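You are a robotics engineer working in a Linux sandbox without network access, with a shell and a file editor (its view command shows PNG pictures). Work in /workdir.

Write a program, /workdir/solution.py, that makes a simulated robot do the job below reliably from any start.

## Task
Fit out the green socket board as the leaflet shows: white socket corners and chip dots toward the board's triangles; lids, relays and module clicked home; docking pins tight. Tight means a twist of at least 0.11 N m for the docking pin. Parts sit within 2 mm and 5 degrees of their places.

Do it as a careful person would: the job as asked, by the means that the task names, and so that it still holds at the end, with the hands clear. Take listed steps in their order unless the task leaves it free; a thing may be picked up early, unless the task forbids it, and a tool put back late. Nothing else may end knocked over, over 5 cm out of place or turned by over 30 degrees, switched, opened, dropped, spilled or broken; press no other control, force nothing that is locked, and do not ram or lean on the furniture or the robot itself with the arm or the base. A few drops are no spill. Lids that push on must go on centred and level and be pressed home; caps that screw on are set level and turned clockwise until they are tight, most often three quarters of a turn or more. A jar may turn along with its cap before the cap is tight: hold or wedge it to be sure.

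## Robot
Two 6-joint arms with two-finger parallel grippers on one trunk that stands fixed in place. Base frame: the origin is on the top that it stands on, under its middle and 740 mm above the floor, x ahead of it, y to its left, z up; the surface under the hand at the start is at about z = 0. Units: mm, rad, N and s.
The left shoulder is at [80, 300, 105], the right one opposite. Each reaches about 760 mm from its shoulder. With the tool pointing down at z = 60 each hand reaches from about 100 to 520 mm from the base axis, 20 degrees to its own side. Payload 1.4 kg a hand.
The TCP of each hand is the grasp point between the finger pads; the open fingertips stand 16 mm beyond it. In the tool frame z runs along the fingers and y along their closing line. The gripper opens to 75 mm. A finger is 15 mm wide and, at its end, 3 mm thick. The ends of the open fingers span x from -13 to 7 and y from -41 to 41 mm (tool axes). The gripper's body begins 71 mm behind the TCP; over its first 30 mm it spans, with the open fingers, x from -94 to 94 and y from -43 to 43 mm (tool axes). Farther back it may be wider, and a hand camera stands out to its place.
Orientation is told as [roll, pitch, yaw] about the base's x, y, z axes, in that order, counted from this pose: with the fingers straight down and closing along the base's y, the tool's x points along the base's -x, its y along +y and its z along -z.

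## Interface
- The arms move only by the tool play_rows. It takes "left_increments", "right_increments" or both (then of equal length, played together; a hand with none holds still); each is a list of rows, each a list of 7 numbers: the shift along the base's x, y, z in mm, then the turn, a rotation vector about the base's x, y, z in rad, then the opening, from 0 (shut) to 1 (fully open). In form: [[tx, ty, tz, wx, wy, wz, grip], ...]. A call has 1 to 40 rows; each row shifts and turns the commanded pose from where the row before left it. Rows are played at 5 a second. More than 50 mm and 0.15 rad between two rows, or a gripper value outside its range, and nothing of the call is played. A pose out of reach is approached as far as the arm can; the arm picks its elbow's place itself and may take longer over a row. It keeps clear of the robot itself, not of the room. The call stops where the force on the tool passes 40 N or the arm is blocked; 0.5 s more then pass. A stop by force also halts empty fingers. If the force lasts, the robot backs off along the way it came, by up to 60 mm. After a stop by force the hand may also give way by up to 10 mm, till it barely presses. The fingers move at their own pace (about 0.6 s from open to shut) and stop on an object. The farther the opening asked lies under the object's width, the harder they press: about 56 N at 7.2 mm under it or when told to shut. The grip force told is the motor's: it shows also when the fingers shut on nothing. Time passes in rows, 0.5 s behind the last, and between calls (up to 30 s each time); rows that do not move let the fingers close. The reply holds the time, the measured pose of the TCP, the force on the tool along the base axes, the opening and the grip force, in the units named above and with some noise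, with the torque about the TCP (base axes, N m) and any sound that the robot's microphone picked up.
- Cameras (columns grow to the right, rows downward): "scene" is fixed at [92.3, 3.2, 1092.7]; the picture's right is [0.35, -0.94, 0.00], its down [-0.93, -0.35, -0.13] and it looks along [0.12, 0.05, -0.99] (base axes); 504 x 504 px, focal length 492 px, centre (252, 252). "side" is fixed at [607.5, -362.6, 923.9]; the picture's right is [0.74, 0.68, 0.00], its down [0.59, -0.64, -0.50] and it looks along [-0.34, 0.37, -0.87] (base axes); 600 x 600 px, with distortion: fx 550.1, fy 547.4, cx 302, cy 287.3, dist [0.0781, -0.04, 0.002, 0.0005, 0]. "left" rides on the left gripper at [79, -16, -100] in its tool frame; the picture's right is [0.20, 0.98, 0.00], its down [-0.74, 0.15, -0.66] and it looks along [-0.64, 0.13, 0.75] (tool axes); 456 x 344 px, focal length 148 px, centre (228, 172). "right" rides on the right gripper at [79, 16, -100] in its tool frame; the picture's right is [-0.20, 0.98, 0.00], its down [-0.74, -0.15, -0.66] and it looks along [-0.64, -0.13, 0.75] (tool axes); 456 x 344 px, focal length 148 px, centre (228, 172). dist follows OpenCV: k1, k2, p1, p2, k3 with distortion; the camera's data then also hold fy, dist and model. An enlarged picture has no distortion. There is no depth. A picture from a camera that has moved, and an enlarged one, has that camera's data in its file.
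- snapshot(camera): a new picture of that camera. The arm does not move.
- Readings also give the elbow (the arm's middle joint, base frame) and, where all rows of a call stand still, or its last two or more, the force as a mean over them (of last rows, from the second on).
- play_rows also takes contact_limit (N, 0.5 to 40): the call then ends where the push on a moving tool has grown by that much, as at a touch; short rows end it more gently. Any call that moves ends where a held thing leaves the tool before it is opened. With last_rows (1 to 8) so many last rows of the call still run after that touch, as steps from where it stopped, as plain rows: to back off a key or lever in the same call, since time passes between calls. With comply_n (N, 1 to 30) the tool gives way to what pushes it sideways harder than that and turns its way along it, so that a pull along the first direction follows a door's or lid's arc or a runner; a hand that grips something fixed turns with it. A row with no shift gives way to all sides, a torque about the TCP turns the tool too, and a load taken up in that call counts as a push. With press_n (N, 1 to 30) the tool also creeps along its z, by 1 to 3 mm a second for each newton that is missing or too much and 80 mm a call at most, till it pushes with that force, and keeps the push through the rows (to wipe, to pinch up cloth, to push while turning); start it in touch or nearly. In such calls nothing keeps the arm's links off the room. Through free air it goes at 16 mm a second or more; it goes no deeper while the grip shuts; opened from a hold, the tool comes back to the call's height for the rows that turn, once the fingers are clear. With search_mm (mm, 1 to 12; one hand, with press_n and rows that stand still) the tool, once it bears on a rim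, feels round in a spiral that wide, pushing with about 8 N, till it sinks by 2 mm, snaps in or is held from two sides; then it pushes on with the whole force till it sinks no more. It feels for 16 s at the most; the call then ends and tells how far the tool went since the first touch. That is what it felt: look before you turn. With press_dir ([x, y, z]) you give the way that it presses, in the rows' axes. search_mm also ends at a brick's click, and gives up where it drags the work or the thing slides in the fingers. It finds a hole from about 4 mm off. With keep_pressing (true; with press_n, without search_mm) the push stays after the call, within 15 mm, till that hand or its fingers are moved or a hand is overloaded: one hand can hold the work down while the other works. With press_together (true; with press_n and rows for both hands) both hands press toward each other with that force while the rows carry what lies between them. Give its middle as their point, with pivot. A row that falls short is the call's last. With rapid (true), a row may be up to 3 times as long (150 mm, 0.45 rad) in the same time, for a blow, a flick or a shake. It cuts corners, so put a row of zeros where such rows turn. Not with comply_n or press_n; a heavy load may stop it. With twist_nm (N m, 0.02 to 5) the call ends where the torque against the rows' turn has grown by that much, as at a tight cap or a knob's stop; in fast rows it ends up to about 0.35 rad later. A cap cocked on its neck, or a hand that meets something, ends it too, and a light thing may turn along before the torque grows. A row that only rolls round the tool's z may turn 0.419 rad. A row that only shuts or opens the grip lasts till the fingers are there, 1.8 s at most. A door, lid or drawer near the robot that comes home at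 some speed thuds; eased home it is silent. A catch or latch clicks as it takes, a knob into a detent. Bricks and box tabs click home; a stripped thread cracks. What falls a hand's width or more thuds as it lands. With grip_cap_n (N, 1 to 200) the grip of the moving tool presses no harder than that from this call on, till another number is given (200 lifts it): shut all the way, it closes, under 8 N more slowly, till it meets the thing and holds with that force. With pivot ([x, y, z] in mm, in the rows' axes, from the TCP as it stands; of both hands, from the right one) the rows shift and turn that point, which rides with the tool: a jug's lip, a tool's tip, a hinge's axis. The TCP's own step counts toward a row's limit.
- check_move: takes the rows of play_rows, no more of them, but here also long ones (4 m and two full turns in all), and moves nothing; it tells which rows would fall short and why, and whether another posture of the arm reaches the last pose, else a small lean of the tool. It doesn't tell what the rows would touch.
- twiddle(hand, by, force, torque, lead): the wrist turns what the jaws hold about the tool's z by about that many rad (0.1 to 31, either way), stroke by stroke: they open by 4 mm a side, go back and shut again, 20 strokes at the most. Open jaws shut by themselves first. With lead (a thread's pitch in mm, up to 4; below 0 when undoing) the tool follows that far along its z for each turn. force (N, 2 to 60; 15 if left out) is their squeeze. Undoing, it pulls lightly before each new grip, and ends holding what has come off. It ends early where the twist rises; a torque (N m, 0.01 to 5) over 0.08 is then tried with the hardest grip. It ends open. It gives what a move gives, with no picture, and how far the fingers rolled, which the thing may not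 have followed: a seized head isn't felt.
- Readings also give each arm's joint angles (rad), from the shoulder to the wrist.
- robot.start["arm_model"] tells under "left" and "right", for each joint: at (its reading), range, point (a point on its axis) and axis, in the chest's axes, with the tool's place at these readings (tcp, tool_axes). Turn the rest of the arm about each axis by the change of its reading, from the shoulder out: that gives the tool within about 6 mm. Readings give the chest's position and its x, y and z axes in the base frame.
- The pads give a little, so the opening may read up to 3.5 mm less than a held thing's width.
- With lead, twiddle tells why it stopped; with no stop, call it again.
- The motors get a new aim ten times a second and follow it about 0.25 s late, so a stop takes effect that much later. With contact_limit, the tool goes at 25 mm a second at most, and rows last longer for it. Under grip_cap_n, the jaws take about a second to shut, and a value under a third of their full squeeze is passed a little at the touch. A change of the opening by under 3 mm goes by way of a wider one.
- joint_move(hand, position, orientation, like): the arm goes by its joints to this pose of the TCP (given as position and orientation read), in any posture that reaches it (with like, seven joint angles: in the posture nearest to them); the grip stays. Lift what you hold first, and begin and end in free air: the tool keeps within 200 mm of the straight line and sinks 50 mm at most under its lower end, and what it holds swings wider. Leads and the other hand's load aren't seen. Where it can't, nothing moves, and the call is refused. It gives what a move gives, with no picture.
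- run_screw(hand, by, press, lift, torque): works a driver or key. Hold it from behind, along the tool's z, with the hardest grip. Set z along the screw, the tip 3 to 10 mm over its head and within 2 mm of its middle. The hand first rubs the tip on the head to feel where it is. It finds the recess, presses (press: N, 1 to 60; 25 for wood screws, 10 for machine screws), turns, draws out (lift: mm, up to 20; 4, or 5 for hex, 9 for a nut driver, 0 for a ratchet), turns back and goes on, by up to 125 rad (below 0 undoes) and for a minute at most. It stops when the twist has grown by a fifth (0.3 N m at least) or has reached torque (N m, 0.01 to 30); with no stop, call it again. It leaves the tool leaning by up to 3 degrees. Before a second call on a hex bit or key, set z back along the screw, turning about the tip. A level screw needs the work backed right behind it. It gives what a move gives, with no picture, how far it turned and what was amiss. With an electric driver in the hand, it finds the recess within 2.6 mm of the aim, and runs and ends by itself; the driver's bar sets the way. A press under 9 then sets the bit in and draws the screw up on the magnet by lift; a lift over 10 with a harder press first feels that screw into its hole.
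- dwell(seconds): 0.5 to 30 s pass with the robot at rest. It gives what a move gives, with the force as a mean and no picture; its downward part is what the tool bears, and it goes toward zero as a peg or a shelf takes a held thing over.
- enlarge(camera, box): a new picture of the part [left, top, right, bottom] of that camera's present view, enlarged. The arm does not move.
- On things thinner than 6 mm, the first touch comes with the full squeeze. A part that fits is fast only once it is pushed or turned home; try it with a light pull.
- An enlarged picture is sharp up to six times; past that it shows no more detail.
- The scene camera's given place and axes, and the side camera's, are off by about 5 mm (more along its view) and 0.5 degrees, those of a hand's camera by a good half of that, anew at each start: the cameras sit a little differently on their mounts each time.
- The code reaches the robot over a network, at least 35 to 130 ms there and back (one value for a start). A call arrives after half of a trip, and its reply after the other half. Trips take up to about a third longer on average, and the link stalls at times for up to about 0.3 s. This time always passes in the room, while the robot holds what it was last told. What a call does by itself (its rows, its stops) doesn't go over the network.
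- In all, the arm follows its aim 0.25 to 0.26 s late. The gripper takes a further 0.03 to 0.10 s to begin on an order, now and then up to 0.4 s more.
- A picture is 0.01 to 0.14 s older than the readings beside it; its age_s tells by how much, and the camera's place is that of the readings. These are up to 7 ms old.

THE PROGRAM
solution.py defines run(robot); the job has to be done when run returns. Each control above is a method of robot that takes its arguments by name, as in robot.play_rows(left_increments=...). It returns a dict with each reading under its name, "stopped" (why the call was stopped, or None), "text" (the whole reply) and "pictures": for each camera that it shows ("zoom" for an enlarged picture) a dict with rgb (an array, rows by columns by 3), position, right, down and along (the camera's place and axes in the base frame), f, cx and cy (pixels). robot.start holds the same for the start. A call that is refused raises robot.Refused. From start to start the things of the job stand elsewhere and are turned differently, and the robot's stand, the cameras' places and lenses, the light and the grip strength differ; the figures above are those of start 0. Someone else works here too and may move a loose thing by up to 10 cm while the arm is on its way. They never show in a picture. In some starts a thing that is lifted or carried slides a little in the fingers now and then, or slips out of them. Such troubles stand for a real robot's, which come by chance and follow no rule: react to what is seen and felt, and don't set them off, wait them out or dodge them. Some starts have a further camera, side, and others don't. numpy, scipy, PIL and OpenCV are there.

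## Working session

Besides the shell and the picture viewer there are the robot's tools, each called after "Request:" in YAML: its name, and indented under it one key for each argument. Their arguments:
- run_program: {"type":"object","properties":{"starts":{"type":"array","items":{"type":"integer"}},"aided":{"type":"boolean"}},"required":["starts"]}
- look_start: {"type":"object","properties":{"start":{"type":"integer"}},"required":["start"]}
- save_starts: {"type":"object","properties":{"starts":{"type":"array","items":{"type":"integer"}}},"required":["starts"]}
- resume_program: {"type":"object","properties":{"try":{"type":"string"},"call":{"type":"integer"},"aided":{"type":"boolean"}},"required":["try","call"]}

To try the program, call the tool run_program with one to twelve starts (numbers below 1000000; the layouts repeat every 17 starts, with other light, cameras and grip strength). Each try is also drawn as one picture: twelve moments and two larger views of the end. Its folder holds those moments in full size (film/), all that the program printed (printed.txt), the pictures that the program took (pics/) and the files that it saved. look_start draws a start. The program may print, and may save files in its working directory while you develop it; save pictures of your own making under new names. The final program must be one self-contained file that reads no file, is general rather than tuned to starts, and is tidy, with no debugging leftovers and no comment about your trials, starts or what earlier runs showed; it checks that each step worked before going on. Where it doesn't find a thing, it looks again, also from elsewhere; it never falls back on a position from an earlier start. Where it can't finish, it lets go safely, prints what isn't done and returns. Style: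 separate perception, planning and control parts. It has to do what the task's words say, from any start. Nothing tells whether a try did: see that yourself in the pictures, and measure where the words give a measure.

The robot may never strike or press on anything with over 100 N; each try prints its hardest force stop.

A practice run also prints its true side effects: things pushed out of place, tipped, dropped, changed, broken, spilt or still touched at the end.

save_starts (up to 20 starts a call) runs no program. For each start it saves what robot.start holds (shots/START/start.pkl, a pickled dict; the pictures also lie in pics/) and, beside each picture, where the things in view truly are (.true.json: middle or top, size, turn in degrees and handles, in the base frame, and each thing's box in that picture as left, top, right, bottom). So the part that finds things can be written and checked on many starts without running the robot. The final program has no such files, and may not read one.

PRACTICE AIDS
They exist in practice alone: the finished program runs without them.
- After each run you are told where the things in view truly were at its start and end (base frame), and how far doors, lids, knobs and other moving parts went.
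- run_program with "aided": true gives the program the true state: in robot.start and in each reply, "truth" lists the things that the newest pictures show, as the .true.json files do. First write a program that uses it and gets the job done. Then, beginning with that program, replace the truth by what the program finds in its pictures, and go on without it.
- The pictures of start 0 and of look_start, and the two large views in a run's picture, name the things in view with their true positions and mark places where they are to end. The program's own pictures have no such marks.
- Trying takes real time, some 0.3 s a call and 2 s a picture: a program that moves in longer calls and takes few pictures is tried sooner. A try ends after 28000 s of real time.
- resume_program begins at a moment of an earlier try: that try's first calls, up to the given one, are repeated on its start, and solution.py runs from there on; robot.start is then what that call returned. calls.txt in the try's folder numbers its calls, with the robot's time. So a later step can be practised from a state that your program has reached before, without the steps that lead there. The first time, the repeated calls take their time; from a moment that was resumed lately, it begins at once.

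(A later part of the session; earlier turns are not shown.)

Request:
run_program:
  starts: [25,44,45,46,31,32,33,38]

```text
start 25: the program ran to its end; ended at 1479 s after 1407 calls; force stops 0; side effects: none; picture: runs/032_start25/film.png
truly, at the start (base frame, mm): test socket middle [218.0, -96.0, 8.0], turned -9.0 degrees; set-up chip middle [196.0, -294.0, 23.0], turned -178.0 degrees; heat sink middle [494.0, -215.0, 14.0], turned 156.0 degrees; test socket middle [478.0, 234.0, 8.0], turned 172.0 degrees; set-up chip middle [198.0, -366.0, 23.0], turned -88.0 degrees; heat sink middle [66.0, 76.0, 14.0], turned -22.0 degrees; socket lid middle [418.0, 89.0, 9.0], turned 18.0 degrees; docking pin middle [161.0, -127.0, 26.0], turned -175.0 degrees; socket lid middle [351.0, 203.0, 9.0], turned -93.0 degrees; docking pin middle [475.0, -298.0, 26.0], turned 179.0 degrees; plug-in relay middle [255.0, -200.0, 16.0], turned -12.0 degrees; plug-in relay middle [217.0, -188.0, 16.0], turned -88.0 degrees; plug-in relay middle [491.0, -367.0, 16.0], turned 44.0 degrees; plug-in relay middle [124.0, -335.0, 8.0], turned 93.0 degrees; memory module middle [248.0, -419.0, 6.0], turned -90.0 degrees; thumb nut middle [381.0, 345.0, 17.0], turned -90.0 degrees
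truly, at the end (base frame, mm): test socket middle [342.0, -122.0, 26.0], turned -90.0 degrees; set-up chip middle [342.0, -122.0, 31.0], turned -90.0 degrees; heat sink middle [343.0, -38.0, 47.0], turned 90.0 degrees; test socket middle [343.0, -38.0, 26.0], turned -90.0 degrees; set-up chip middle [343.0, -38.0, 31.0], turned -91.0 degrees; heat sink middle [342.0, -122.0, 47.0], turned -90.0 degrees; socket lid middle [343.0, -38.0, 33.0], turned 0.0 degrees; docking pin middle [343.0, 23.0, 42.0], turned -127.0 degrees; socket lid middle [342.0, -122.0, 33.0], turned -180.0 degrees; docking pin middle [343.0, -183.0, 42.0], turned -160.0 degrees; plug-in relay middle [413.0, -12.0, 35.0], turned 90.0 degrees; plug-in relay middle [413.0, -148.0, 35.0], turned -90.0 degrees; plug-in relay middle [413.0, -115.0, 35.0], turned 90.0 degrees; plug-in relay middle [115.0, -330.0, 8.0], turned 92.0 degrees; memory module middle [413.0, -80.0, 34.0], turned -91.0 degrees; relay and chip board middle [257.0, -328.0, 11.0], turned -88.0 degrees
989 Setback: the right hand did not get hold of the black relay.
1045 Setback: the right hand did not get hold of the black relay.
1106 Setback: the right hand did not get hold of the black relay.
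1129 Setback: no hand can get the black relay to its seat.
1169 Setback: no hand can get the black relay to its seat.
1284 Setback: no hand can get the black relay to its seat.
1315 Setback: no hand can get the black relay to its seat.
1332 Setback: no hand can get the black relay to its seat.
1360 Setback: no hand can get the black relay to its seat.
1377 Setback: no hand can get the black relay to its seat.
1394 Setback: no hand can get the black relay to its seat.
1407 Not done: black relay in K2.
calls 1407 t 1478.2 real 1952 cpu 276

start 44: the program ran to its end; ended at 2648 s after 2300 calls; force stops 0; side effects: none; picture: runs/032_start44/film.png
truly, at the start (base frame, mm): test socket middle [209.0, 5.0, 8.0], turned 175.0 degrees; set-up chip middle [305.0, -232.0, 23.0], turned 180.0 degrees; heat sink middle [483.0, -56.0, 14.0], turned -120.0 degrees; test socket middle [260.0, 213.0, 8.0], turned -70.0 degrees; set-up chip middle [305.0, -304.0, 23.0], turned -90.0 degrees; heat sink middle [528.0, 232.0, 14.0], turned -10.0 degrees; socket lid middle [456.0, 316.0, 9.0], turned 117.0 degrees; docking pin middle [503.0, -316.0, 26.0], turned -79.0 degrees; socket lid middle [421.0, 207.0, 9.0], turned 124.0 degrees; docking pin middle [382.0, -424.0, 26.0], turned -164.0 degrees; plug-in relay middle [249.0, -151.0, 16.0], turned 52.0 degrees; plug-in relay middle [472.0, 99.0, 16.0], turned -119.0 degrees; plug-in relay middle [507.0, -111.0, 16.0], turned -136.0 degrees; plug-in relay middle [182.0, -300.0, 16.0], turned -114.0 degrees; memory module middle [157.0, -201.0, 6.0], turned 82.0 degrees; relay and chip board middle [365.0, -268.0, 11.0], turned -90.0 degrees
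truly, at the end (base frame, mm): test socket middle [343.0, -72.0, 26.0], turned -90.0 degrees; set-up chip middle [342.0, -72.0, 31.0], turned -90.0 degrees; heat sink middle [483.0, -56.0, 14.0], turned -120.0 degrees; test socket middle [343.0, 12.0, 26.0], turned -90.0 degrees; set-up chip middle [346.0, 11.0, 34.0], turned -91.0 degrees; heat sink middle [343.0, -73.0, 47.0], turned 90.0 degrees; socket lid middle [343.0, -72.0, 33.0], turned 180.0 degrees; docking pin middle [343.0, -133.0, 42.0], turned -42.0 degrees; socket lid middle [421.0, 207.0, 9.0], turned 124.0 degrees; docking pin middle [343.0, 73.0, 42.0], turned 56.0 degrees; plug-in relay middle [413.0, -66.0, 35.0], turned 90.0 degrees; plug-in relay middle [413.0, 5.0, 35.0], turned 90.0 degrees; plug-in relay middle [413.0, 37.0, 35.0], turned -90.0 degrees; plug-in relay middle [413.0, -99.0, 35.0], turned 90.0 degrees; memory module middle [413.0, -31.0, 34.0], turned -90.0 degrees; suction cup middle [329.0, 395.0, 21.0], turned -90.0 degrees
242 Setback: the right arm cannot reach.
534 Setback: the chip on site 1 does not sit in its place.
553 Setback: the chip is not where it was.
  return _methods._mean(a, axis=axis, dtype=dtype,
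  ret = um.true_divide(
1092 Setback: no chip is to be found.
2037 Setback: no chip is to be found.
CAPPED
calls 2301 t 2648.4 real 2768 cpu 159

start 45: the program ran to its end; ended at 2888 s after 2300 calls; force stops 0; side effects: none; picture: runs/032_start45/film.png
truly, at the start (base frame, mm): test socket middle [236.0, 339.0, 8.0], turned -16.0 degrees; set-up chip middle [217.0, -228.0, 23.0], turned 178.0 degrees; heat sink middle [396.0, 159.0, 14.0], turned 128.0 degrees; test socket middle [326.0, 259.0, 8.0], turned 177.0 degrees; set-up chip middle [214.0, -300.0, 23.0], turned -92.0 degrees; heat sink middle [301.0, 168.0, 14.0], turned -18.0 degrees; socket lid middle [459.0, 248.0, 9.0], turned 135.0 degrees; docking pin middle [186.0, -141.0, 26.0], turned 67.0 degrees; socket lid middle [199.0, 112.0, 9.0], turned 5.0 degrees; docking pin middle [246.0, -384.0, 10.0], turned -5.0 degrees; plug-in relay middle [477.0, -175.0, 16.0], turned -25.0 degrees; plug-in relay middle [487.0, -101.0, 16.0], turned -141.0 degrees; plug-in relay middle [350.0, -406.0, 16.0], turned -65.0 degrees; plug-in relay middle [447.0, -365.0, 16.0], turned -50.0 degrees; memory module middle [474.0, -227.0, 6.0], turned 49.0 degrees; thumb nut middle [381.0, 395.0, 17.0], turned -90.0 degrees
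truly, at the end (base frame, mm): test socket middle [343.0, -72.0, 26.0], turned -90.0 degrees; set-up chip middle [343.0, -72.0, 31.0], turned -90.0 degrees; heat sink middle [489.0, 155.0, 14.0], turned 126.0 degrees; test socket middle [343.0, 13.0, 26.0], turned -90.0 degrees; set-up chip middle [343.0, 12.0, 31.0], turned -90.0 degrees; heat sink middle [343.0, -72.0, 47.0], turned -90.0 degrees; socket lid middle [459.0, 248.0, 9.0], turned 135.0 degrees; docking pin middle [343.0, 73.0, 42.0], turned 113.0 degrees; socket lid middle [343.0, -72.0, 33.0], turned -90.0 degrees; docking pin middle [343.0, -133.0, 42.0], turned -57.0 degrees; plug-in relay middle [413.0, -65.0, 35.0], turned 90.0 degrees; plug-in relay middle [413.0, 5.0, 35.0], turned -90.0 degrees; plug-in relay middle [413.0, 38.0, 35.0], turned 90.0 degrees; plug-in relay middle [413.0, -98.0, 35.0], turned 90.0 degrees; memory module middle [413.0, -30.0, 34.0], turned -89.0 degrees; suction cup middle [329.0, 395.0, 21.0], turned -90.0 degrees
617 Setback: the chip on site 1 does not sit in its place.
  return _methods._mean(a, axis=axis, dtype=dtype,
  ret = um.true_divide(
650 Setback: the left hand did not get hold of the chip.
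678 Setback: the chip is not where it was.
1289 Setback: no chip is to be found.
1351 Setback: the heat sink is not where it was.
1661 Setback: the module cannot get to its seat as it is held.
CAPPED
calls 2301 t 2888.4 real 2999 cpu 180

start 46: the program ran to its end; ended at 1316 s after 1910 calls; force stops 0; side effects: none; picture: runs/032_start46/film.png
truly, at the start (base frame, mm): test socket middle [398.0, 138.0, 8.0], turned 65.0 degrees; set-up chip middle [209.0, -298.0, 23.0], turned 175.0 degrees; heat sink middle [204.0, 309.0, 14.0], turned -38.0 degrees; test socket middle [174.0, 115.0, 8.0], turned 83.0 degrees; set-up chip middle [202.0, -370.0, 23.0], turned -95.0 degrees; heat sink middle [260.0, 89.0, 14.0], turned 173.0 degrees; socket lid middle [178.0, -27.0, 9.0], turned 71.0 degrees; docking pin middle [430.0, -57.0, 26.0], turned 92.0 degrees; socket lid middle [482.0, 191.0, 9.0], turned 79.0 degrees; docking pin middle [291.0, -227.0, 26.0], turned 175.0 degrees; plug-in relay middle [49.0, -181.0, 16.0], turned 121.0 degrees; plug-in relay middle [427.0, -134.0, 16.0], turned -136.0 degrees; plug-in relay middle [160.0, -88.0, 16.0], turned -94.0 degrees; plug-in relay middle [426.0, -360.0, 16.0], turned 46.0 degrees; memory module middle [446.0, -276.0, 6.0], turned -168.0 degrees; thumb nut middle [331.0, 345.0, 17.0], turned -90.0 degrees
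truly, at the end (base frame, mm): test socket middle [293.0, -38.0, 26.0], turned -90.0 degrees; set-up chip middle [293.0, -122.0, 31.0], turned -90.0 degrees; heat sink middle [293.0, -38.0, 47.0], turned -90.0 degrees; test socket middle [293.0, -122.0, 26.0], turned -90.0 degrees; set-up chip middle [292.0, -38.0, 31.0], turned -90.0 degrees; heat sink middle [293.0, -123.0, 47.0], turned -90.0 degrees; socket lid middle [293.0, -122.0, 33.0], turned 0.0 degrees; docking pin middle [293.0, -183.0, 42.0], turned 82.0 degrees; socket lid middle [293.0, -38.0, 33.0], turned 0.0 degrees; docking pin middle [293.0, 23.0, 42.0], turned 26.0 degrees; plug-in relay middle [49.0, -181.0, 16.0], turned 121.0 degrees; plug-in relay middle [427.0, -134.0, 16.0], turned -136.0 degrees; plug-in relay middle [363.0, -115.0, 35.0], turned -90.0 degrees; plug-in relay middle [426.0, -360.0, 16.0], turned 46.0 degrees; memory module middle [446.0, -276.0, 6.0], turned -168.0 degrees; relay and chip board middle [265.0, -339.0, 11.0], turned -95.0 degrees
378 Setback: the socket is not where it was.
830 Setback: the left hand did not get hold of the orange relay.
864 Setback: the left hand did not get hold of the orange relay.
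879 Setback: the left arm finds no free way.
1801 Setback: the left hand did not get hold of the orange relay.
1835 Setback: the left hand did not get hold of the orange relay.
1838 Setback: the left arm finds no free way.
1840 Setback: the left arm finds no free way.
1842 Setback: the left arm finds no free way.
1844 Setback: the left arm finds no free way.
1846 Setback: the left arm finds no free way.
1848 Setback: the left arm finds no free way.
1850 Setback: the left arm finds no free way.
1852 Setback: the left arm finds no free way.
1854 Setback: the left arm finds no free way.
1856 Setback: the left arm finds no free way.
1858 Setback: the left arm finds no free way.
1860 Setback: the left arm finds no free way.
1862 Setback: the left arm finds no free way.
1864 Setback: the left arm finds no free way.
1866 Setback: the left arm finds no free way.
1868 Setback: the left arm finds no free way.
1870 Setback: the left arm finds no free way.
1872 Setback: the left arm finds no free way.
1874 Setback: the left arm finds no free way.
1876 Setback: the left arm finds no free way.
1878 Setback: the left arm finds no free way.
1880 Setback: the left arm finds no free way.
1882 Setback: the left arm finds no free way.
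1884 Setback: the left arm finds no free way.
1886 Setback: the left arm finds no free way.
1888 Setback: the left arm finds no free way.
1890 Setback: the left arm finds no free way.
1892 Setback: the left arm finds no free way.
1894 Setback: the left arm finds no free way.
1896 Setback: the left arm finds no free way.
1898 Setback: the left arm finds no free way.
1900 Setback: the left arm finds no free way.
1902 Setback: the left arm finds no free way.
1904 Setback: the left arm finds no free way.
1906 Setback: the left arm finds no free way.
1908 Setback: the left arm finds no free way.
1910 Gave up: the left arm finds no free way.
1910 Not done: orange relay in K1, black relay in K2, black relay in K4, module in the ID slot.
calls 1910 t 1316.2 real 1778 cpu 161

start 31: the program ran to its end; ended at 1104 s after 980 calls; force stops 0; side effects: none; picture: runs/032_start31/film.png
truly, at the start (base frame, mm): test socket middle [481.0, 275.0, 8.0], turned 140.0 degrees; set-up chip middle [255.0, -282.0, 23.0], turned 180.0 degrees; heat sink middle [401.0, 273.0, 14.0], turned -112.0 degrees; test socket middle [314.0, 170.0, 8.0], turned 168.0 degrees; set-up chip middle [255.0, -354.0, 23.0], turned -90.0 degrees; heat sink middle [302.0, 276.0, 14.0], turned 1.0 degrees; socket lid middle [169.0, 36.0, 9.0], turned -159.0 degrees; docking pin middle [193.0, -47.0, 26.0], turned 122.0 degrees; socket lid middle [399.0, 163.0, 9.0], turned 136.0 degrees; docking pin middle [445.0, -238.0, 26.0], turned -34.0 degrees; plug-in relay middle [178.0, -367.0, 16.0], turned -109.0 degrees; plug-in relay middle [453.0, 53.0, 16.0], turned 6.0 degrees; plug-in relay middle [433.0, -194.0, 16.0], turned 74.0 degrees; plug-in relay middle [245.0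, -429.0, 16.0], turned -96.0 degrees; memory module middle [355.0, -219.0, 6.0], turned 28.0 degrees; thumb nut middle [331.0, 345.0, 17.0], turned -90.0 degrees
truly, at the end (base frame, mm): test socket middle [293.0, -122.0, 26.0], turned -90.0 degrees; set-up chip middle [293.0, -122.0, 31.0], turned -90.0 degrees; heat sink middle [293.0, -37.0, 47.0], turned 180.0 degrees; test socket middle [293.0, -38.0, 26.0], turned -90.0 degrees; set-up chip middle [293.0, -38.0, 31.0], turned -90.0 degrees; heat sink middle [293.0, -121.0, 47.0], turned -90.0 degrees; socket lid middle [293.0, -122.0, 33.0], turned 90.0 degrees; docking pin middle [293.0, -182.0, 42.0], turned 95.0 degrees; socket lid middle [293.0, -38.0, 33.0], turned 90.0 degrees; docking pin middle [293.0, 24.0, 42.0], turned -179.0 degrees; plug-in relay middle [363.0, -12.0, 35.0], turned 90.0 degrees; plug-in relay middle [363.0, -45.0, 35.0], turned -90.0 degrees; plug-in relay middle [363.0, -115.0, 35.0], turned 90.0 degrees; plug-in relay middle [363.0, -148.0, 35.0], turned 90.0 degrees; memory module middle [363.0, -80.0, 34.0], turned -90.0 degrees; suction cup middle [279.0, 387.0, 21.0], turned -90.0 degrees
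980 The board is fitted out.
calls 980 t 1103.1 real 1417 cpu 85

start 32: the program ran to its end; ended at 1202 s after 1047 calls; force stops 0; side effects: none; picture: runs/032_start32/film.png
truly, at the start (base frame, mm): test socket middle [147.0, 235.0, 8.0], turned -134.0 degrees; set-up chip middle [276.0, -140.0, 23.0], turned -177.0 degrees; heat sink middle [232.0, 79.0, 14.0], turned -157.0 degrees; test socket middle [489.0, 157.0, 8.0], turned 161.0 degrees; set-up chip middle [280.0, -212.0, 23.0], turned -87.0 degrees; heat sink middle [211.0, 349.0, 14.0], turned -79.0 degrees; socket lid middle [490.0, 22.0, 9.0], turned 85.0 degrees; docking pin middle [247.0, 191.0, 26.0], turned 172.0 degrees; socket lid middle [438.0, 309.0, 9.0], turned -113.0 degrees; docking pin middle [376.0, -331.0, 26.0], turned 49.0 degrees; plug-in relay middle [308.0, -304.0, 16.0], turned -7.0 degrees; plug-in relay middle [157.0, 52.0, 16.0], turned -65.0 degrees; plug-in relay middle [407.0, -80.0, 16.0], turned 103.0 degrees; plug-in relay middle [479.0, -91.0, 16.0], turned 143.0 degrees; memory module middle [495.0, -157.0, 6.0], turned 111.0 degrees; relay and chip board middle [338.0, -173.0, 11.0], turned -87.0 degrees
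truly, at the end (base frame, mm): test socket middle [343.0, 28.0, 26.0], turned -90.0 degrees; set-up chip middle [343.0, 111.0, 31.0], turned -90.0 degrees; heat sink middle [343.0, 28.0, 47.0], turned 180.0 degrees; test socket middle [344.0, 112.0, 26.0], turned -90.0 degrees; set-up chip middle [343.0, 28.0, 31.0], turned -90.0 degrees; heat sink middle [344.0, 112.0, 47.0], turned 90.0 degrees; socket lid middle [343.0, 28.0, 33.0], turned 90.0 degrees; docking pin middle [343.0, 173.0, 42.0], turned 36.0 degrees; socket lid middle [344.0, 112.0, 33.0], turned -90.0 degrees; docking pin middle [343.0, -33.0, 42.0], turned -83.0 degrees; plug-in relay middle [413.0, 35.0, 35.0], turned 90.0 degrees; plug-in relay middle [413.0, 105.0, 35.0], turned -90.0 degrees; plug-in relay middle [413.0, 138.0, 35.0], turned 90.0 degrees; plug-in relay middle [413.0, 1.0, 35.0], turned -90.0 degrees; memory module middle [413.0, 69.0, 34.0], turned 90.0 degrees; suction cup middle [329.0, 495.0, 21.0], turned -90.0 degrees
1047 The board is fitted out.
calls 1047 t 1200.6 real 1515 cpu 89

start 33: the program ran to its end; ended at 1515 s after 1195 calls; force stops 0; side effects: none; picture: runs/032_start33/film.png
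truly, at the start (base frame, mm): test socket middle [234.0, 24.0, 8.0], turned 68.0 degrees; set-up chip middle [305.0, -132.0, 23.0], turned -180.0 degrees; heat sink middle [284.0, 330.0, 14.0], turned -63.0 degrees; test socket middle [264.0, 252.0, 8.0], turned 104.0 degrees; set-up chip middle [305.0, -204.0, 23.0], turned -90.0 degrees; heat sink middle [427.0, 232.0, 14.0], turned 50.0 degrees; socket lid middle [152.0, 81.0, 9.0], turned -82.0 degrees; docking pin middle [482.0, -57.0, 26.0], turned -79.0 degrees; socket lid middle [244.0, 469.0, 9.0], turned 97.0 degrees; docking pin middle [172.0, -139.0, 26.0], turned 16.0 degrees; plug-in relay middle [114.0, -19.0, 16.0], turned 149.0 degrees; plug-in relay middle [213.0, -61.0, 16.0], turned 149.0 degrees; plug-in relay middle [558.0, -219.0, 16.0], turned 25.0 degrees; plug-in relay middle [227.0, -254.0, 16.0], turned 58.0 degrees; memory module middle [492.0, -99.0, 6.0], turned -67.0 degrees; relay and chip board middle [365.0, -168.0, 11.0], turned -90.0 degrees
truly, at the end (base frame, mm): test socket middle [343.0, 28.0, 26.0], turned -90.0 degrees; set-up chip middle [343.0, 112.0, 31.0], turned -91.0 degrees; heat sink middle [343.0, 112.0, 47.0], turned 180.0 degrees; test socket middle [343.0, 112.0, 26.0], turned -90.0 degrees; set-up chip middle [343.0, 28.0, 31.0], turned -90.0 degrees; heat sink middle [343.0, 28.0, 47.0], turned 0.0 degrees; socket lid middle [343.0, 28.0, 33.0], turned 0.0 degrees; docking pin middle [343.0, -33.0, 42.0], turned 151.0 degrees; socket lid middle [343.0, 112.0, 33.0], turned 89.0 degrees; docking pin middle [343.0, 173.0, 42.0], turned -98.0 degrees; plug-in relay middle [413.0, 138.0, 35.0], turned 90.0 degrees; plug-in relay middle [413.0, 105.0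, 35.0], turned 90.0 degrees; plug-in relay middle [413.0, 35.0, 35.0], turned 90.0 degrees; plug-in relay middle [413.0, 1.0, 35.0], turned 90.0 degrees; memory module middle [413.0, 70.0, 34.0], turned -90.0 degrees; suction cup middle [329.0, 495.0, 21.0], turned -90.0 degrees
  return _methods._mean(a, axis=axis, dtype=dtype,
  ret = um.true_divide(
346 Setback: the docking pin is not where it was.
1195 The board is fitted out.
calls 1195 t 1513.6 real 1744 cpu 116

start 38: the program ran to its end; ended at 2324 s after 2300 calls; force stops 0; side effects: none; picture: runs/032_start38/film.png
truly, at the start (base frame, mm): test socket middle [354.0, 211.0, 8.0], turned -66.0 degrees; set-up chip middle [292.0, -212.0, 23.0], turned -176.0 degrees; heat sink middle [440.0, 198.0, 14.0], turned -80.0 degrees; test socket middle [144.0, 147.0, 8.0], turned 27.0 degrees; set-up chip middle [297.0, -284.0, 23.0], turned -86.0 degrees; heat sink middle [210.0, 333.0, 14.0], turned -3.0 degrees; socket lid middle [243.0, 162.0, 9.0], turned 70.0 degrees; docking pin middle [349.0, -371.0, 26.0], turned -36.0 degrees; socket lid middle [382.0, 302.0, 9.0], turned 93.0 degrees; docking pin middle [548.0, -359.0, 26.0], turned -29.0 degrees; plug-in relay middle [180.0, -355.0, 16.0], turned -48.0 degrees; plug-in relay middle [497.0, -252.0, 16.0], turned 59.0 degrees; plug-in relay middle [175.0, 6.0, 16.0], turned -23.0 degrees; plug-in relay middle [178.0, -308.0, 16.0], turned -25.0 degrees; memory module middle [208.0, -183.0, 6.0], turned -89.0 degrees; thumb nut middle [381.0, 395.0, 17.0], turned -90.0 degrees
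truly, at the end (base frame, mm): test socket middle [343.0, 12.0, 26.0], turned -90.0 degrees; set-up chip middle [343.0, -73.0, 31.0], turned -90.0 degrees; heat sink middle [343.0, 12.0, 47.0], turned 0.0 degrees; test socket middle [342.0, -72.0, 26.0], turned -90.0 degrees; set-up chip middle [343.0, 12.0, 31.0], turned -90.0 degrees; heat sink middle [342.0, -73.0, 47.0], turned 1.0 degrees; socket lid middle [342.0, -72.0, 33.0], turned 90.0 degrees; docking pin middle [343.0, 73.0, 42.0], turned -153.0 degrees; socket lid middle [343.0, 12.0, 33.0], turned 90.0 degrees; docking pin middle [342.0, -133.0, 42.0], turned -144.0 degrees; plug-in relay middle [412.0, -66.0, 35.0], turned 90.0 degrees; plug-in relay middle [413.0, 5.0, 35.0], turned 90.0 degrees; plug-in relay middle [412.0, 38.0, 35.0], turned -90.0 degrees; plug-in relay middle [388.0, -84.0, 25.0], turned -102.0 degrees; memory module middle [413.0, -31.0, 34.0], turned -89.0 degrees; relay and chip board middle [355.0, -244.0, 11.0], turned -86.0 degrees
right arm cannot reach.
1119 Setback: the black relay in K4 does not sit in its place.
1180 Setback: the right hand did not get hold of the black relay.
1207 Setback: the right hand did not get hold of the black relay.
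1244 Setback: the left hand did not get hold of the black relay.
1271 Setback: the left hand did not get hold of the black relay.
1298 Setback: the left hand did not get hold of the black relay.
1328 Setback: the right hand did not get hold of the black relay.
1358 Setback: the right hand did not get hold of the black relay.
1383 Setback: the right hand did not get hold of the black relay.
1413 Setback: the left hand did not get hold of the black relay.
1443 Setback: the left hand did not get hold of the black relay.
1470 Setback: the left hand did not get hold of the black relay.
1588 Setback: the right hand did not get hold of the black relay.
1620 Setback: the right hand did not get hold of the black relay.
1653 Setback: the right hand did not get hold of the black relay.
1683 Setback: the left hand did not get hold of the black relay.
1711 Setback: the left hand did not get hold of the black relay.
1739 Setback: the left hand did not get hold of the black relay.
1765 Setback: the right hand did not get hold of the black relay.
1791 Setback: the right hand did not get hold of the black relay.
1819 Setback: the right hand did not get hold of the black relay.
1851 Setback: the left hand did not get hold of the black relay.
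1877 Setback: the left hand did not get hold of the black relay.
1907 Setback: the left hand did not get hold of the black relay.
1936 Setback: the right hand did not get hold of the black relay.
1962 Setback: the right hand did not get hold of the black relay.
2006 Setback: the right hand did not get hold of the black relay.
2032 Setback: the right hand did not get hold of the black relay.
2062 Setback: the right hand did not get hold of the black relay.
2091 Setback: the left hand did not get hold of the black relay.
2110 Setback: the black relay is not where it was.
  return _methods._mean(a, axis=axis, dtype=dtype,
  ret = um.true_divide(
CAPPED
calls 2301 t 2323.8 real 2763 cpu 264
```

```bash
cd /workdir && cat src/76_skills.py src/70_arm.py
```

```text
# ======================================================================
# Control: handling parts
# ======================================================================

class Handling:
    """Takes parts up, sets them down and passes them from hand to hand."""

    SEEN = 0.42     # the least support of a fit that is believed

    def __init__(self, hands):
        self.hands, self.bench = hands, hands.bench

    def _sight_resting(self, arm, part, place):
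        """The pose of a part that should rest at `place`, as a close-up shows it; None if it is not there."""
        kind, bench = part.kind, self.bench
        view, camera = arm.look(part.middle, kind.radius + 22)
        screens = [arm.fingers()] + [(solid, frame, -0.5) for solid, frame, _ in bench.fixtures + bench.carriers()]
        rest = replace(bench, parts=[other for other in bench.parts if other is not part], phantoms=[])
        fit = fit_resting(kind, place, view, camera, screens + rest.screens(), 10)
        if kind.sides or fit.support < 0.55:
            other = recognise(kind, part.middle, view, camera, screens, rest)
            if other is not None and other.evidence > fit.evidence + 0.06 * fit.length:
                fit = other
        if fit.support < self.SEEN or not has_paint(kind, fit.pose, view, camera) or not rest.has_room_for(Part(kind, fit.pose)):
            return None
        return keyed(kind, fit.pose, view, camera)

    def pick(self, part, access):
        """Take a part, and lift it unless it is on its seat; returns the arm, or None if it lies otherwise than planned."""
        arm, place = self.hands.arms[access.side], access.place
        self.hands.park(self.hands.other(arm))
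        arm.opening = access.opening
        self.hands.travel(arm, access.clear)
        for _ in range(2):
            arm.stand()
            seen = self._sight_resting(arm, part, place)
            if seen is None:
                self.bench.parts.remove(part)
                self.bench.phantoms.append(part)
                raise Setback(f"the {part.kind.name} is not where it was")
            seen = nearest_alike(part.kind, seen, place)
            if (gap(seen, access.place) > np.array([8, 9 * DEG])).any():
                part.pose, part.doubt = seen, 2.0
                return None
            fix, miss, place = seen @ inverse(access.place), gap(arm.pose, seen @ inverse(access.place) @ access.clear)[0], seen
            if miss < 0.5 * (access.opening - access.grasp.width) - 1:
                break
            arm.line(fix @ access.clear)
        arm.line(fix @ access.lifted, 8)
        arm.settle(fix @ access.lifted)
        arm.line(fix @ access.tool, 4)
        arm.settle(fix @ access.tool, tries=2)
        if gap(arm.pose, fix @ access.tool)[0] > 3 or not arm.take(part, place, access.grasp.width):
            arm.let_go(access.opening)
            arm.line(fix @ access.clear, 6)
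            raise Setback(f"the {arm.side} hand did not get hold of the {part.kind.name}")
        self.bench.parts.remove(part)
        if not access.mounts:
            arm.line(fix @ access.lifted, 4)
            arm.line(fix @ access.clear)
        arm.check_hold()
        return arm

    def set_down(self, arm, access):
        self.hands.travel(arm, access.clear)
        arm.check_hold()
        tool = access.place @ inverse(arm.hold)
        arm.line(shifted(tool, EZ * 5))
        arm.settle(shifted(tool, EZ * 5))
        arm.nudge(-EZ * (arm.pose[2, 3] - tool[2, 3] + 3.5), 2, may_stop=True)
        arm.ease()
        part = arm.let_go(access.opening)
        part.pose, part.doubt = access.place, 2.0
        self.bench.parts.append(part)
        self.leave(arm, access)

    @staticmethod
    def leave(arm, access):
        """Draw the open hand back from a part, the way that it came."""
        start = arm.pose
        arm.line(shifted(start, access.lifted[:3, 3] - access.tool[:3, 3]), 5)
        arm.line(shifted(start, access.clear[:3, 3] - access.tool[:3, 3]))

    def hand_over(self, giver, handover):
        """Pass the held part to the other hand; returns that arm."""
        taker, part, grasp = self.hands.other(giver), giver.part, handover.grasp
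        self.hands.park(taker)
        self.hands.travel(giver, handover.place @ inverse(giver.hold))
        giver.check_hold()
        giver.settle(handover.place @ inverse(giver.hold))
        place, taker.opening = giver.held_pose, grasp.width + 2 * HANDOVER_GAP
        self.hands.travel(taker, backed(place @ grasp.tool, BACK_OFF))
        taker.stand()
        for distance in (24, 16, 0):
            view, camera = taker.look(transform(place, part.kind.middle), part.kind.radius + 15)
            fit = search_shape(part.kind.shape, place, spread(2.5, 1 * DEG), view, camera, 8, [taker.fingers(), giver.fingers()])
            if fit.support < 0.35:
                break
            place = fit.pose
            taker.line(backed(place @ grasp.tool, distance), 4)
            taker.settle(backed(place @ grasp.tool, distance))
        if fit.support < 0.35 or not taker.take(part, place, grasp.width):
            self.draw_back(taker, grasp.width)
            raise Setback(f"the {taker.side} hand could not take over the {part.kind.name}")
        self.draw_back(giver, giver.grip_width)
        taker.check_hold()
        self.hands.park(giver)
        return taker

    @staticmethod
    def draw_back(arm, width):
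        arm.let_go(width + 2 * HANDOVER_GAP)
        arm.line(backed(arm.pose, BACK_OFF), 6)


class Mounting:
    """Puts a held part into its seat, guided by close-ups that show both the part and the board."""

    AIMS = [(0, 0), (0, 0), (0, 0), (0.9, 0), (-0.9, 0), (0, 0.9), (0, -0.9)]   # along and across the line of sight
    HEIGHTS = [4.5, 3.6, 3.0, 2.6, 2.4]     # over the seat's mouth, while the part is aligned
    PRESS, SEARCH = 26.0, 8.0

    def __init__(self, hands):
        self.hands, self.link, self.bench = hands, hands.link, hands.bench

    def sight_board(self, arm, view, camera, screens, reach):
        """What carries the board, as recorded, to where this hand's picture shows it."""
        fit = fit_board(self.bench.board, view, camera, [arm.fingers(), *screens, *self.bench.screens()], reach)
        if fit.support < 0.4 and reach < 10:
            return self.sight_board(arm, view, camera, screens, 10)
        if fit.support < 0.4:
            raise Setback("the board is not where it was")
        return fit.pose @ inverse(self.bench.board)

    def _mounted_screens(self, fix):
        bodies = [(BOARD_SHAPE, self.bench.board, 0.0), *self.bench.screens()]
        return [(shape, fix @ place, -0.5) for shape, place, _ in bodies]

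    def _measure(self, arm, place, reach=0):
        """Update the hold, and tell where the seat truly is."""
        kind = arm.part.kind
        view, camera = arm.look((transform(arm.held_pose, kind.middle) + place[:3, 3]) / 2, kind.radius + 22)
        seen = arm.update_hold(view, camera, self._mounted_screens(np.eye(4)), (reach, 8))
        return self.sight_board(arm, view, camera, [(kind.screen, seen, 0.7)], reach) @ place

    def _height(self, arm, place):
        goal = self._measure(arm, place)
        return arm.held_pose[2, 3] - goal[2, 3]

    def _align(self, arm, place, aim):
        """Bring the part down to just over its seat's mouth; returns the pose that it is to go into."""
        along = unit(arm.sight * [1, 1, 0])
        offset = aim[0] * along + aim[1] * np.cross(EZ, along)
        for number, height in enumerate(self.HEIGHTS):
            goal = shifted(self._measure(arm, place, 0 if number else 5), offset)
            shift, spin = difference(arm.held_pose, shifted(goal, EZ * (arm.part.kind.plug + height)))
            tilted, askew = np.hypot(*spin[:2]) > (1.6 if number else 0.6) * DEG, abs(spin[2]) > 0.7 * DEG
            if number and np.hypot(*shift[:2]) < 0.4 + 0.1 * number and not tilted and not askew:
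                break
            arm.line(nudged(arm.held_pose, np.append(shift, spin * [tilted, tilted, askew])) @ inverse(arm.hold), 3)
        return goal

    @staticmethod
    def _lower(arm, goal):
        """Go straight down until the part should bear on its seat."""
        shift = goal[:3, 3] - arm.held_pose[:3, 3]
        depth = 0.7 - shift[2] - (PIN_ENTRY - 1.5 if arm.part.kind is PIN else 0)
        depths = np.linspace(0.3, depth, math.ceil(depth / 1.5) + 1)
        arm.visit([shifted(arm.pose, [*shift[:2], -z]) for z in depths], may_stop=True)

    def _click_home(self, arm, goal, place, search):
        """Tells whether the part was heard to click or seen to be pressed all the way home."""
        clicks, kind = self.link.clicks, arm.part.kind
        self._lower(arm, goal)
        if self.link.clicks > clicks:
            return True
        over_mouth = self._height(arm, place) - kind.plug
        arm.press(self.PRESS, **search)
        if self.link.clicks > clicks:
            return True
        shift = difference(self._measure(arm, place), arm.held_pose)[0]
        if shift[2] < (1.2 if kind is LID else 2.0) and np.hypot(*shift[:2]) < 2.5:
            return True
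        if kind is not LID and abs(over_mouth) < 3:
            arm.correct_height(0.7 * over_mouth)
        return False

    def _slide_home(self, arm, goal, place, search):
        """Tells whether the part was seen to go into its seat."""
        kind = arm.part.kind
        inside = kind.plug - (0.8 if kind is PIN else 1.6 if kind is CHIP else 2.5)
        self._lower(arm, goal)
        height = self._height(arm, place)
        if height > inside and search and kind not in (PIN, CHIP):
            arm.press(self.PRESS / 2, **search)
            height = self._height(arm, place)
        if height < inside and kind is not PIN and arm.nudge(-EZ * 3, 1.5, may_stop=True):
            arm.nudge(EZ * 3, may_stop=True)
        return height < inside

    def _comes_free(self, arm, place):
        """Lift the part off its seat, unless a light pull shows that it is fast."""
        for pulls in range(1, 5):
            arm.nudge(EZ * 3.5, 2, may_stop=True)
            height = self._height(arm, place)
            if height > arm.part.kind.plug + 1:
                return True
            if height < arm.part.kind.plug - 3.5 and (arm.load < -8 or pulls == 4):
                arm.press(self.PRESS / 2)
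                return False
        return True

    def _stays(self, arm, seat, place):
        """Tells whether a part that was taken on its seat is home there; if not, lifts it free."""
        goal = self._measure(arm, place, 5)
        shift = difference(goal, arm.held_pose)[0]
        if np.hypot(*shift[:2]) < 2.5:
            if (seat.kind is PIN and shift[2] < PIN_ENTRY + 1) or (seat.clicks and self._click_home(arm, goal, place, {})):
                return True
        return not self._comes_free(arm, place)

    def _insert(self, arm, seat, place, clear):
        """Try until the part is in its seat."""
        home = self._click_home if seat.clicks else self._slide_home
        for number, aim in enumerate(self.AIMS):
            goal = self._align(arm, place, aim)
            if home(arm, goal, place, {"search_mm": self.SEARCH} if number else {}) or not self._comes_free(arm, place):
                return
        arm.line(clear)
        if seat.kind is LID:    # the chip under it may stand high
            seat.under.reopen()
        raise Setback(f"the {seat.name} does not go in")

    def _check_seated(self, arm, part, seat, place):
        kind = seat.kind
        arm.stand()
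        view, camera = arm.look(transform(place, kind.middle), kind.radius + 22)
        fix = self.sight_board(arm, view, camera, [(kind.screen, shifted(place, EZ * 2), 2.5)], 4)
        fit = fit_seated(kind, fix @ place, view, camera, [arm.fingers(), *self._mounted_screens(fix)])
        if fit.support < 0.35 or (gap(fit.pose, fix @ place) > np.array([2.2, 4 * DEG])).any():
            part.pose = inverse(fix) @ fit.pose
            raise Setback(f"the {seat.name} does not sit in its place")

    def mount(self, arm, seat, access, on_seat=False):
        """Bring the held part to its seat, unless it was taken there, put it in and let go of it."""
        place, clicks = nearest_alike(seat.kind, self.bench.board @ seat.place, access.place), self.link.clicks
        if not on_seat:
            self.hands.travel(arm, access.clear)
            arm.line(access.lifted, 8)
            arm.stand()
        if not (on_seat and self._stays(arm, seat, place)):
            self._insert(arm, seat, place, access.clear)
        sure = seat.kind is PIN or (seat.clicks and self.link.clicks > clicks)
        if seat.kind is PIN:
            Screwing(self, seat).stroke(arm, arm.pose, arm.held_pose[:3, 3])
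        arm.ease()
        part = arm.let_go(access.opening)
        part.pose = place
        try:
            if sure:
                seat.fill(part, place)
            Handling.leave(arm, access)
            if not sure:
                self._check_seated(arm, part, seat, place)
                seat.fill(part, place)
        finally:
            self.bench.parts.append(part)


# ======================================================================
# Control: one arm
# ======================================================================

FULL_OPENING = 75.0
TRAVEL_STEP = 42.0, 0.135


class Setback(Exception):
    """A step did not work out; the job looks again and goes on."""


class Link:
    """The robot's controls, with the newest readings kept at hand."""

    def __init__(self, robot):
        self.robot, self.readings = robot, robot.start
        self.clicks = 0     # how many have been heard

    def call(self, control, **arguments):
        try:
            reply = getattr(self.robot, control)(**arguments)
        except self.robot.Refused as refusal:
            raise Setback(f"{control} was refused: {refusal}") from refusal
        if "left_position" in reply:
            self.readings = reply
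        self.clicks += any(sound in str(reply.get("heard")) for sound in ("snap", "click"))
        return reply

    def enlarge(self, camera, box):
        return self.call("enlarge", camera=camera, box=[float(edge) for edge in box])["pictures"]["zoom"]


class Arm:
    """Moves and senses one hand. All poses here are true ones: the arm's model turns them into readings."""

    def __init__(self, link, side):
        self.link, self.side = link, side
        self.model = ArmModel(link.robot.start, side)
        self.opening = FULL_OPENING     # as last ordered
        self.part = None                # what it holds,
        self.hold = None                # that part's pose in the tool's frame,
        self.grip_width = None          # its width between the fingers,
        self.range_error = 0.0          # and how much farther from the camera it looks than it is

    def reading(self, name):
        return self.link.readings[f"{self.side}_{name}"]

    @property
    def joints(self):
        joints = self.model.nominal.solve(tool_reading(self.link.readings, self.side))
        return np.array(self.reading("joint angles"))[Kinematics.MOVING] if joints is None else joints

    @property
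    def pose(self):
        return self.model.actual.chain(self.joints)[0]

    @property
    def width(self):
        return self.reading("width")

    @property
    def load(self):
        """How hard the hand is pushed up."""
        return self.reading("contact_force")[2]

    @property
    def grasp(self):
        return Grasp(inverse(self.hold), self.grip_width)

    @property
    def held_pose(self):
        return self.pose @ self.hold

    @property
    def still_row(self):
        return [0.0] * 6 + [self.opening / FULL_OPENING]

    def rows(self, steps):
        tools = [self.model.nominal.chain(joints)[0] for joints in [self.joints, *steps]]
        return [[*map(float, np.concatenate(difference(a, b))), self.opening / FULL_OPENING] for a, b in zip(tools, tools[1:])]

    def play(self, rows, may_stop=False, **options):
        """Play rows; tells whether they ran to their end."""
        for first in range(0, len(rows), 40):
            stopped = self.link.call("play_rows", **{f"{self.side}_increments": rows[first:first + 40]}, **options)["stopped"]
            if self.part is not None and self.width < self.grip_width - 4.5:
                lost, self.part = self.part, None
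                raise Setback(f"the {lost.kind.name} slipped out of the {self.side} hand")
            if stopped and not may_stop:
                raise Setback(f"the {self.side} arm was stopped: {stopped}")
            if stopped:
                return False
        return True

    def follow(self, route):
        self.play(self.rows(joint_steps(self.model.nominal, route, *TRAVEL_STEP)))

    def visit(self, tools, **options):
        """Move through poses, one to a row."""
        steps = [self.model.actual.solve(tool) for tool in tools]
        if any(joints is None for joints in steps):
            raise Setback(f"the {self.side} arm cannot reach")
        return self.play(self.rows(steps), **options)

    def line(self, goal, step=12.0, **options):
        """Move straight to a pose, by `step` mm a row."""
        start = self.pose
        distance, angle = gap(start, goal)
        count = max(1, math.ceil(distance / step), math.ceil(angle / 0.06))
        return self.visit([between(start, goal, (k + 1) / count) for k in range(count)], **options)

    def nudge(self, offset, step=3.0, **options):
        """Shift the commanded pose, whether or not the hand is free to follow."""
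        return self.line(shifted(self.pose, offset), step, **options)

    def settle(self, goal, within=1.0, tries=3):
        """Correct for the give of the joints until the hand stands at a pose. The wrist sticks in turns of a degree."""
        for _ in range(tries):
            shift, spin = difference(self.pose, goal)
            if np.linalg.norm(spin) > 1.5 * DEG:
                self.line(goal)
            elif np.linalg.norm(shift) > within:
                self.nudge(shift)

    def press(self, force, **options):
        """Push straight down with a force, then ease off."""
        down = self.rows([self.model.actual.solve(shifted(self.pose, -EZ))])[0][:3]
        self.stand(8, may_stop=True, press_n=force, press_dir=down, **options)
        self.ease()

    def ease(self):
        """Lift the commanded pose until the hand barely bears on anything."""
        for _ in range(3):
            if self.load > 7:
                self.nudge(EZ * self.load / 4, may_stop=True)

    def stand(self, rows=1, **options):
        return self.play([self.still_row] * rows, **options)

    def set_opening(self, opening, **options):
        self.opening = float(np.clip(opening, 0, FULL_OPENING))
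        return self.stand(**options)

    def take(self, part, place, width):
        """Shut the fingers on a part at this pose; tells whether they hold it."""
        self.set_opening(0)
        if not -3.6 < self.width - width < 2.5:
            return False
        self.part, self.hold, self.grip_width = part, squared(part.kind, inverse(self.pose) @ place), width
        self.range_error = part.kind.range_error
        return True

    def let_go(self, opening):
        part, self.part = self.part, None
        self.set_opening(opening, may_stop=True)
        return part

    def look(self, middle, radius):
        """An enlarged picture from the hand's camera of a ball, with the camera's pose."""
        camera, wide = self.pose @ self.model.mount, self.model.wide
        local = transform(inverse(camera), middle)
        size = np.array([wide.width, wide.height])
        half = size / 2 * np.clip(2 * radius * wide.focal[0] / max(local[2], 1) / wide.height, 1 / 6, 1)
        centre = np.clip(wide.project(local) + 0.5, half, size - half)
        return View(self.link.enlarge(self.side, [*(centre - half), *(centre + half)])), camera

    @property
    def sight(self):
        """The direction from the camera to the held part."""
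        return unit(transform(self.held_pose, self.part.kind.middle) - (self.pose @ self.model.mount)[:3, 3])

    def correct_height(self, excess):
        """A touch has shown that the held part looks too high by this much: put that down to its range."""
        sight, usual = self.sight, self.part.kind.range_error
        error = np.clip(self.range_error + excess / min(sight[2], -0.5), usual - 3, usual + 3)
        self.hold = inverse(self.pose) @ shifted(self.held_pose, sight * (self.range_error - error))
        self.range_error = error

    def update_hold(self, view, camera, screens, reaches):
        """Fit the held part in a close-up, searching ever wider; returns the pose in which it appears."""
        kind, error, fits = self.part.kind, self.sight * self.range_error, []
        for reach in reaches:
            if all(fit.support < 0.45 for fit in fits):
                fits.append(fit_held(kind, self.hold, shifted(self.pose, error), view, camera, [self.fingers(), *screens], reach))
        best = max(fits, key=lambda fit: fit.support)
        if best.support < 0.33:
            raise Setback(f"the {kind.name} does not sit between the fingers as it should")
        self.hold = inverse(self.pose) @ shifted(best.pose, -error)
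        return best.pose

    def check_hold(self):
        view, camera = self.look(transform(self.held_pose, self.part.kind.middle), self.part.kind.radius + 12)
        self.update_hold(view, camera, [], (5, 12))

    def fingers(self, grow=1.0):
        """The fingers, as a screen for fits."""
        return finger_shape(round(self.width * 2) / 2), self.pose, grow
```

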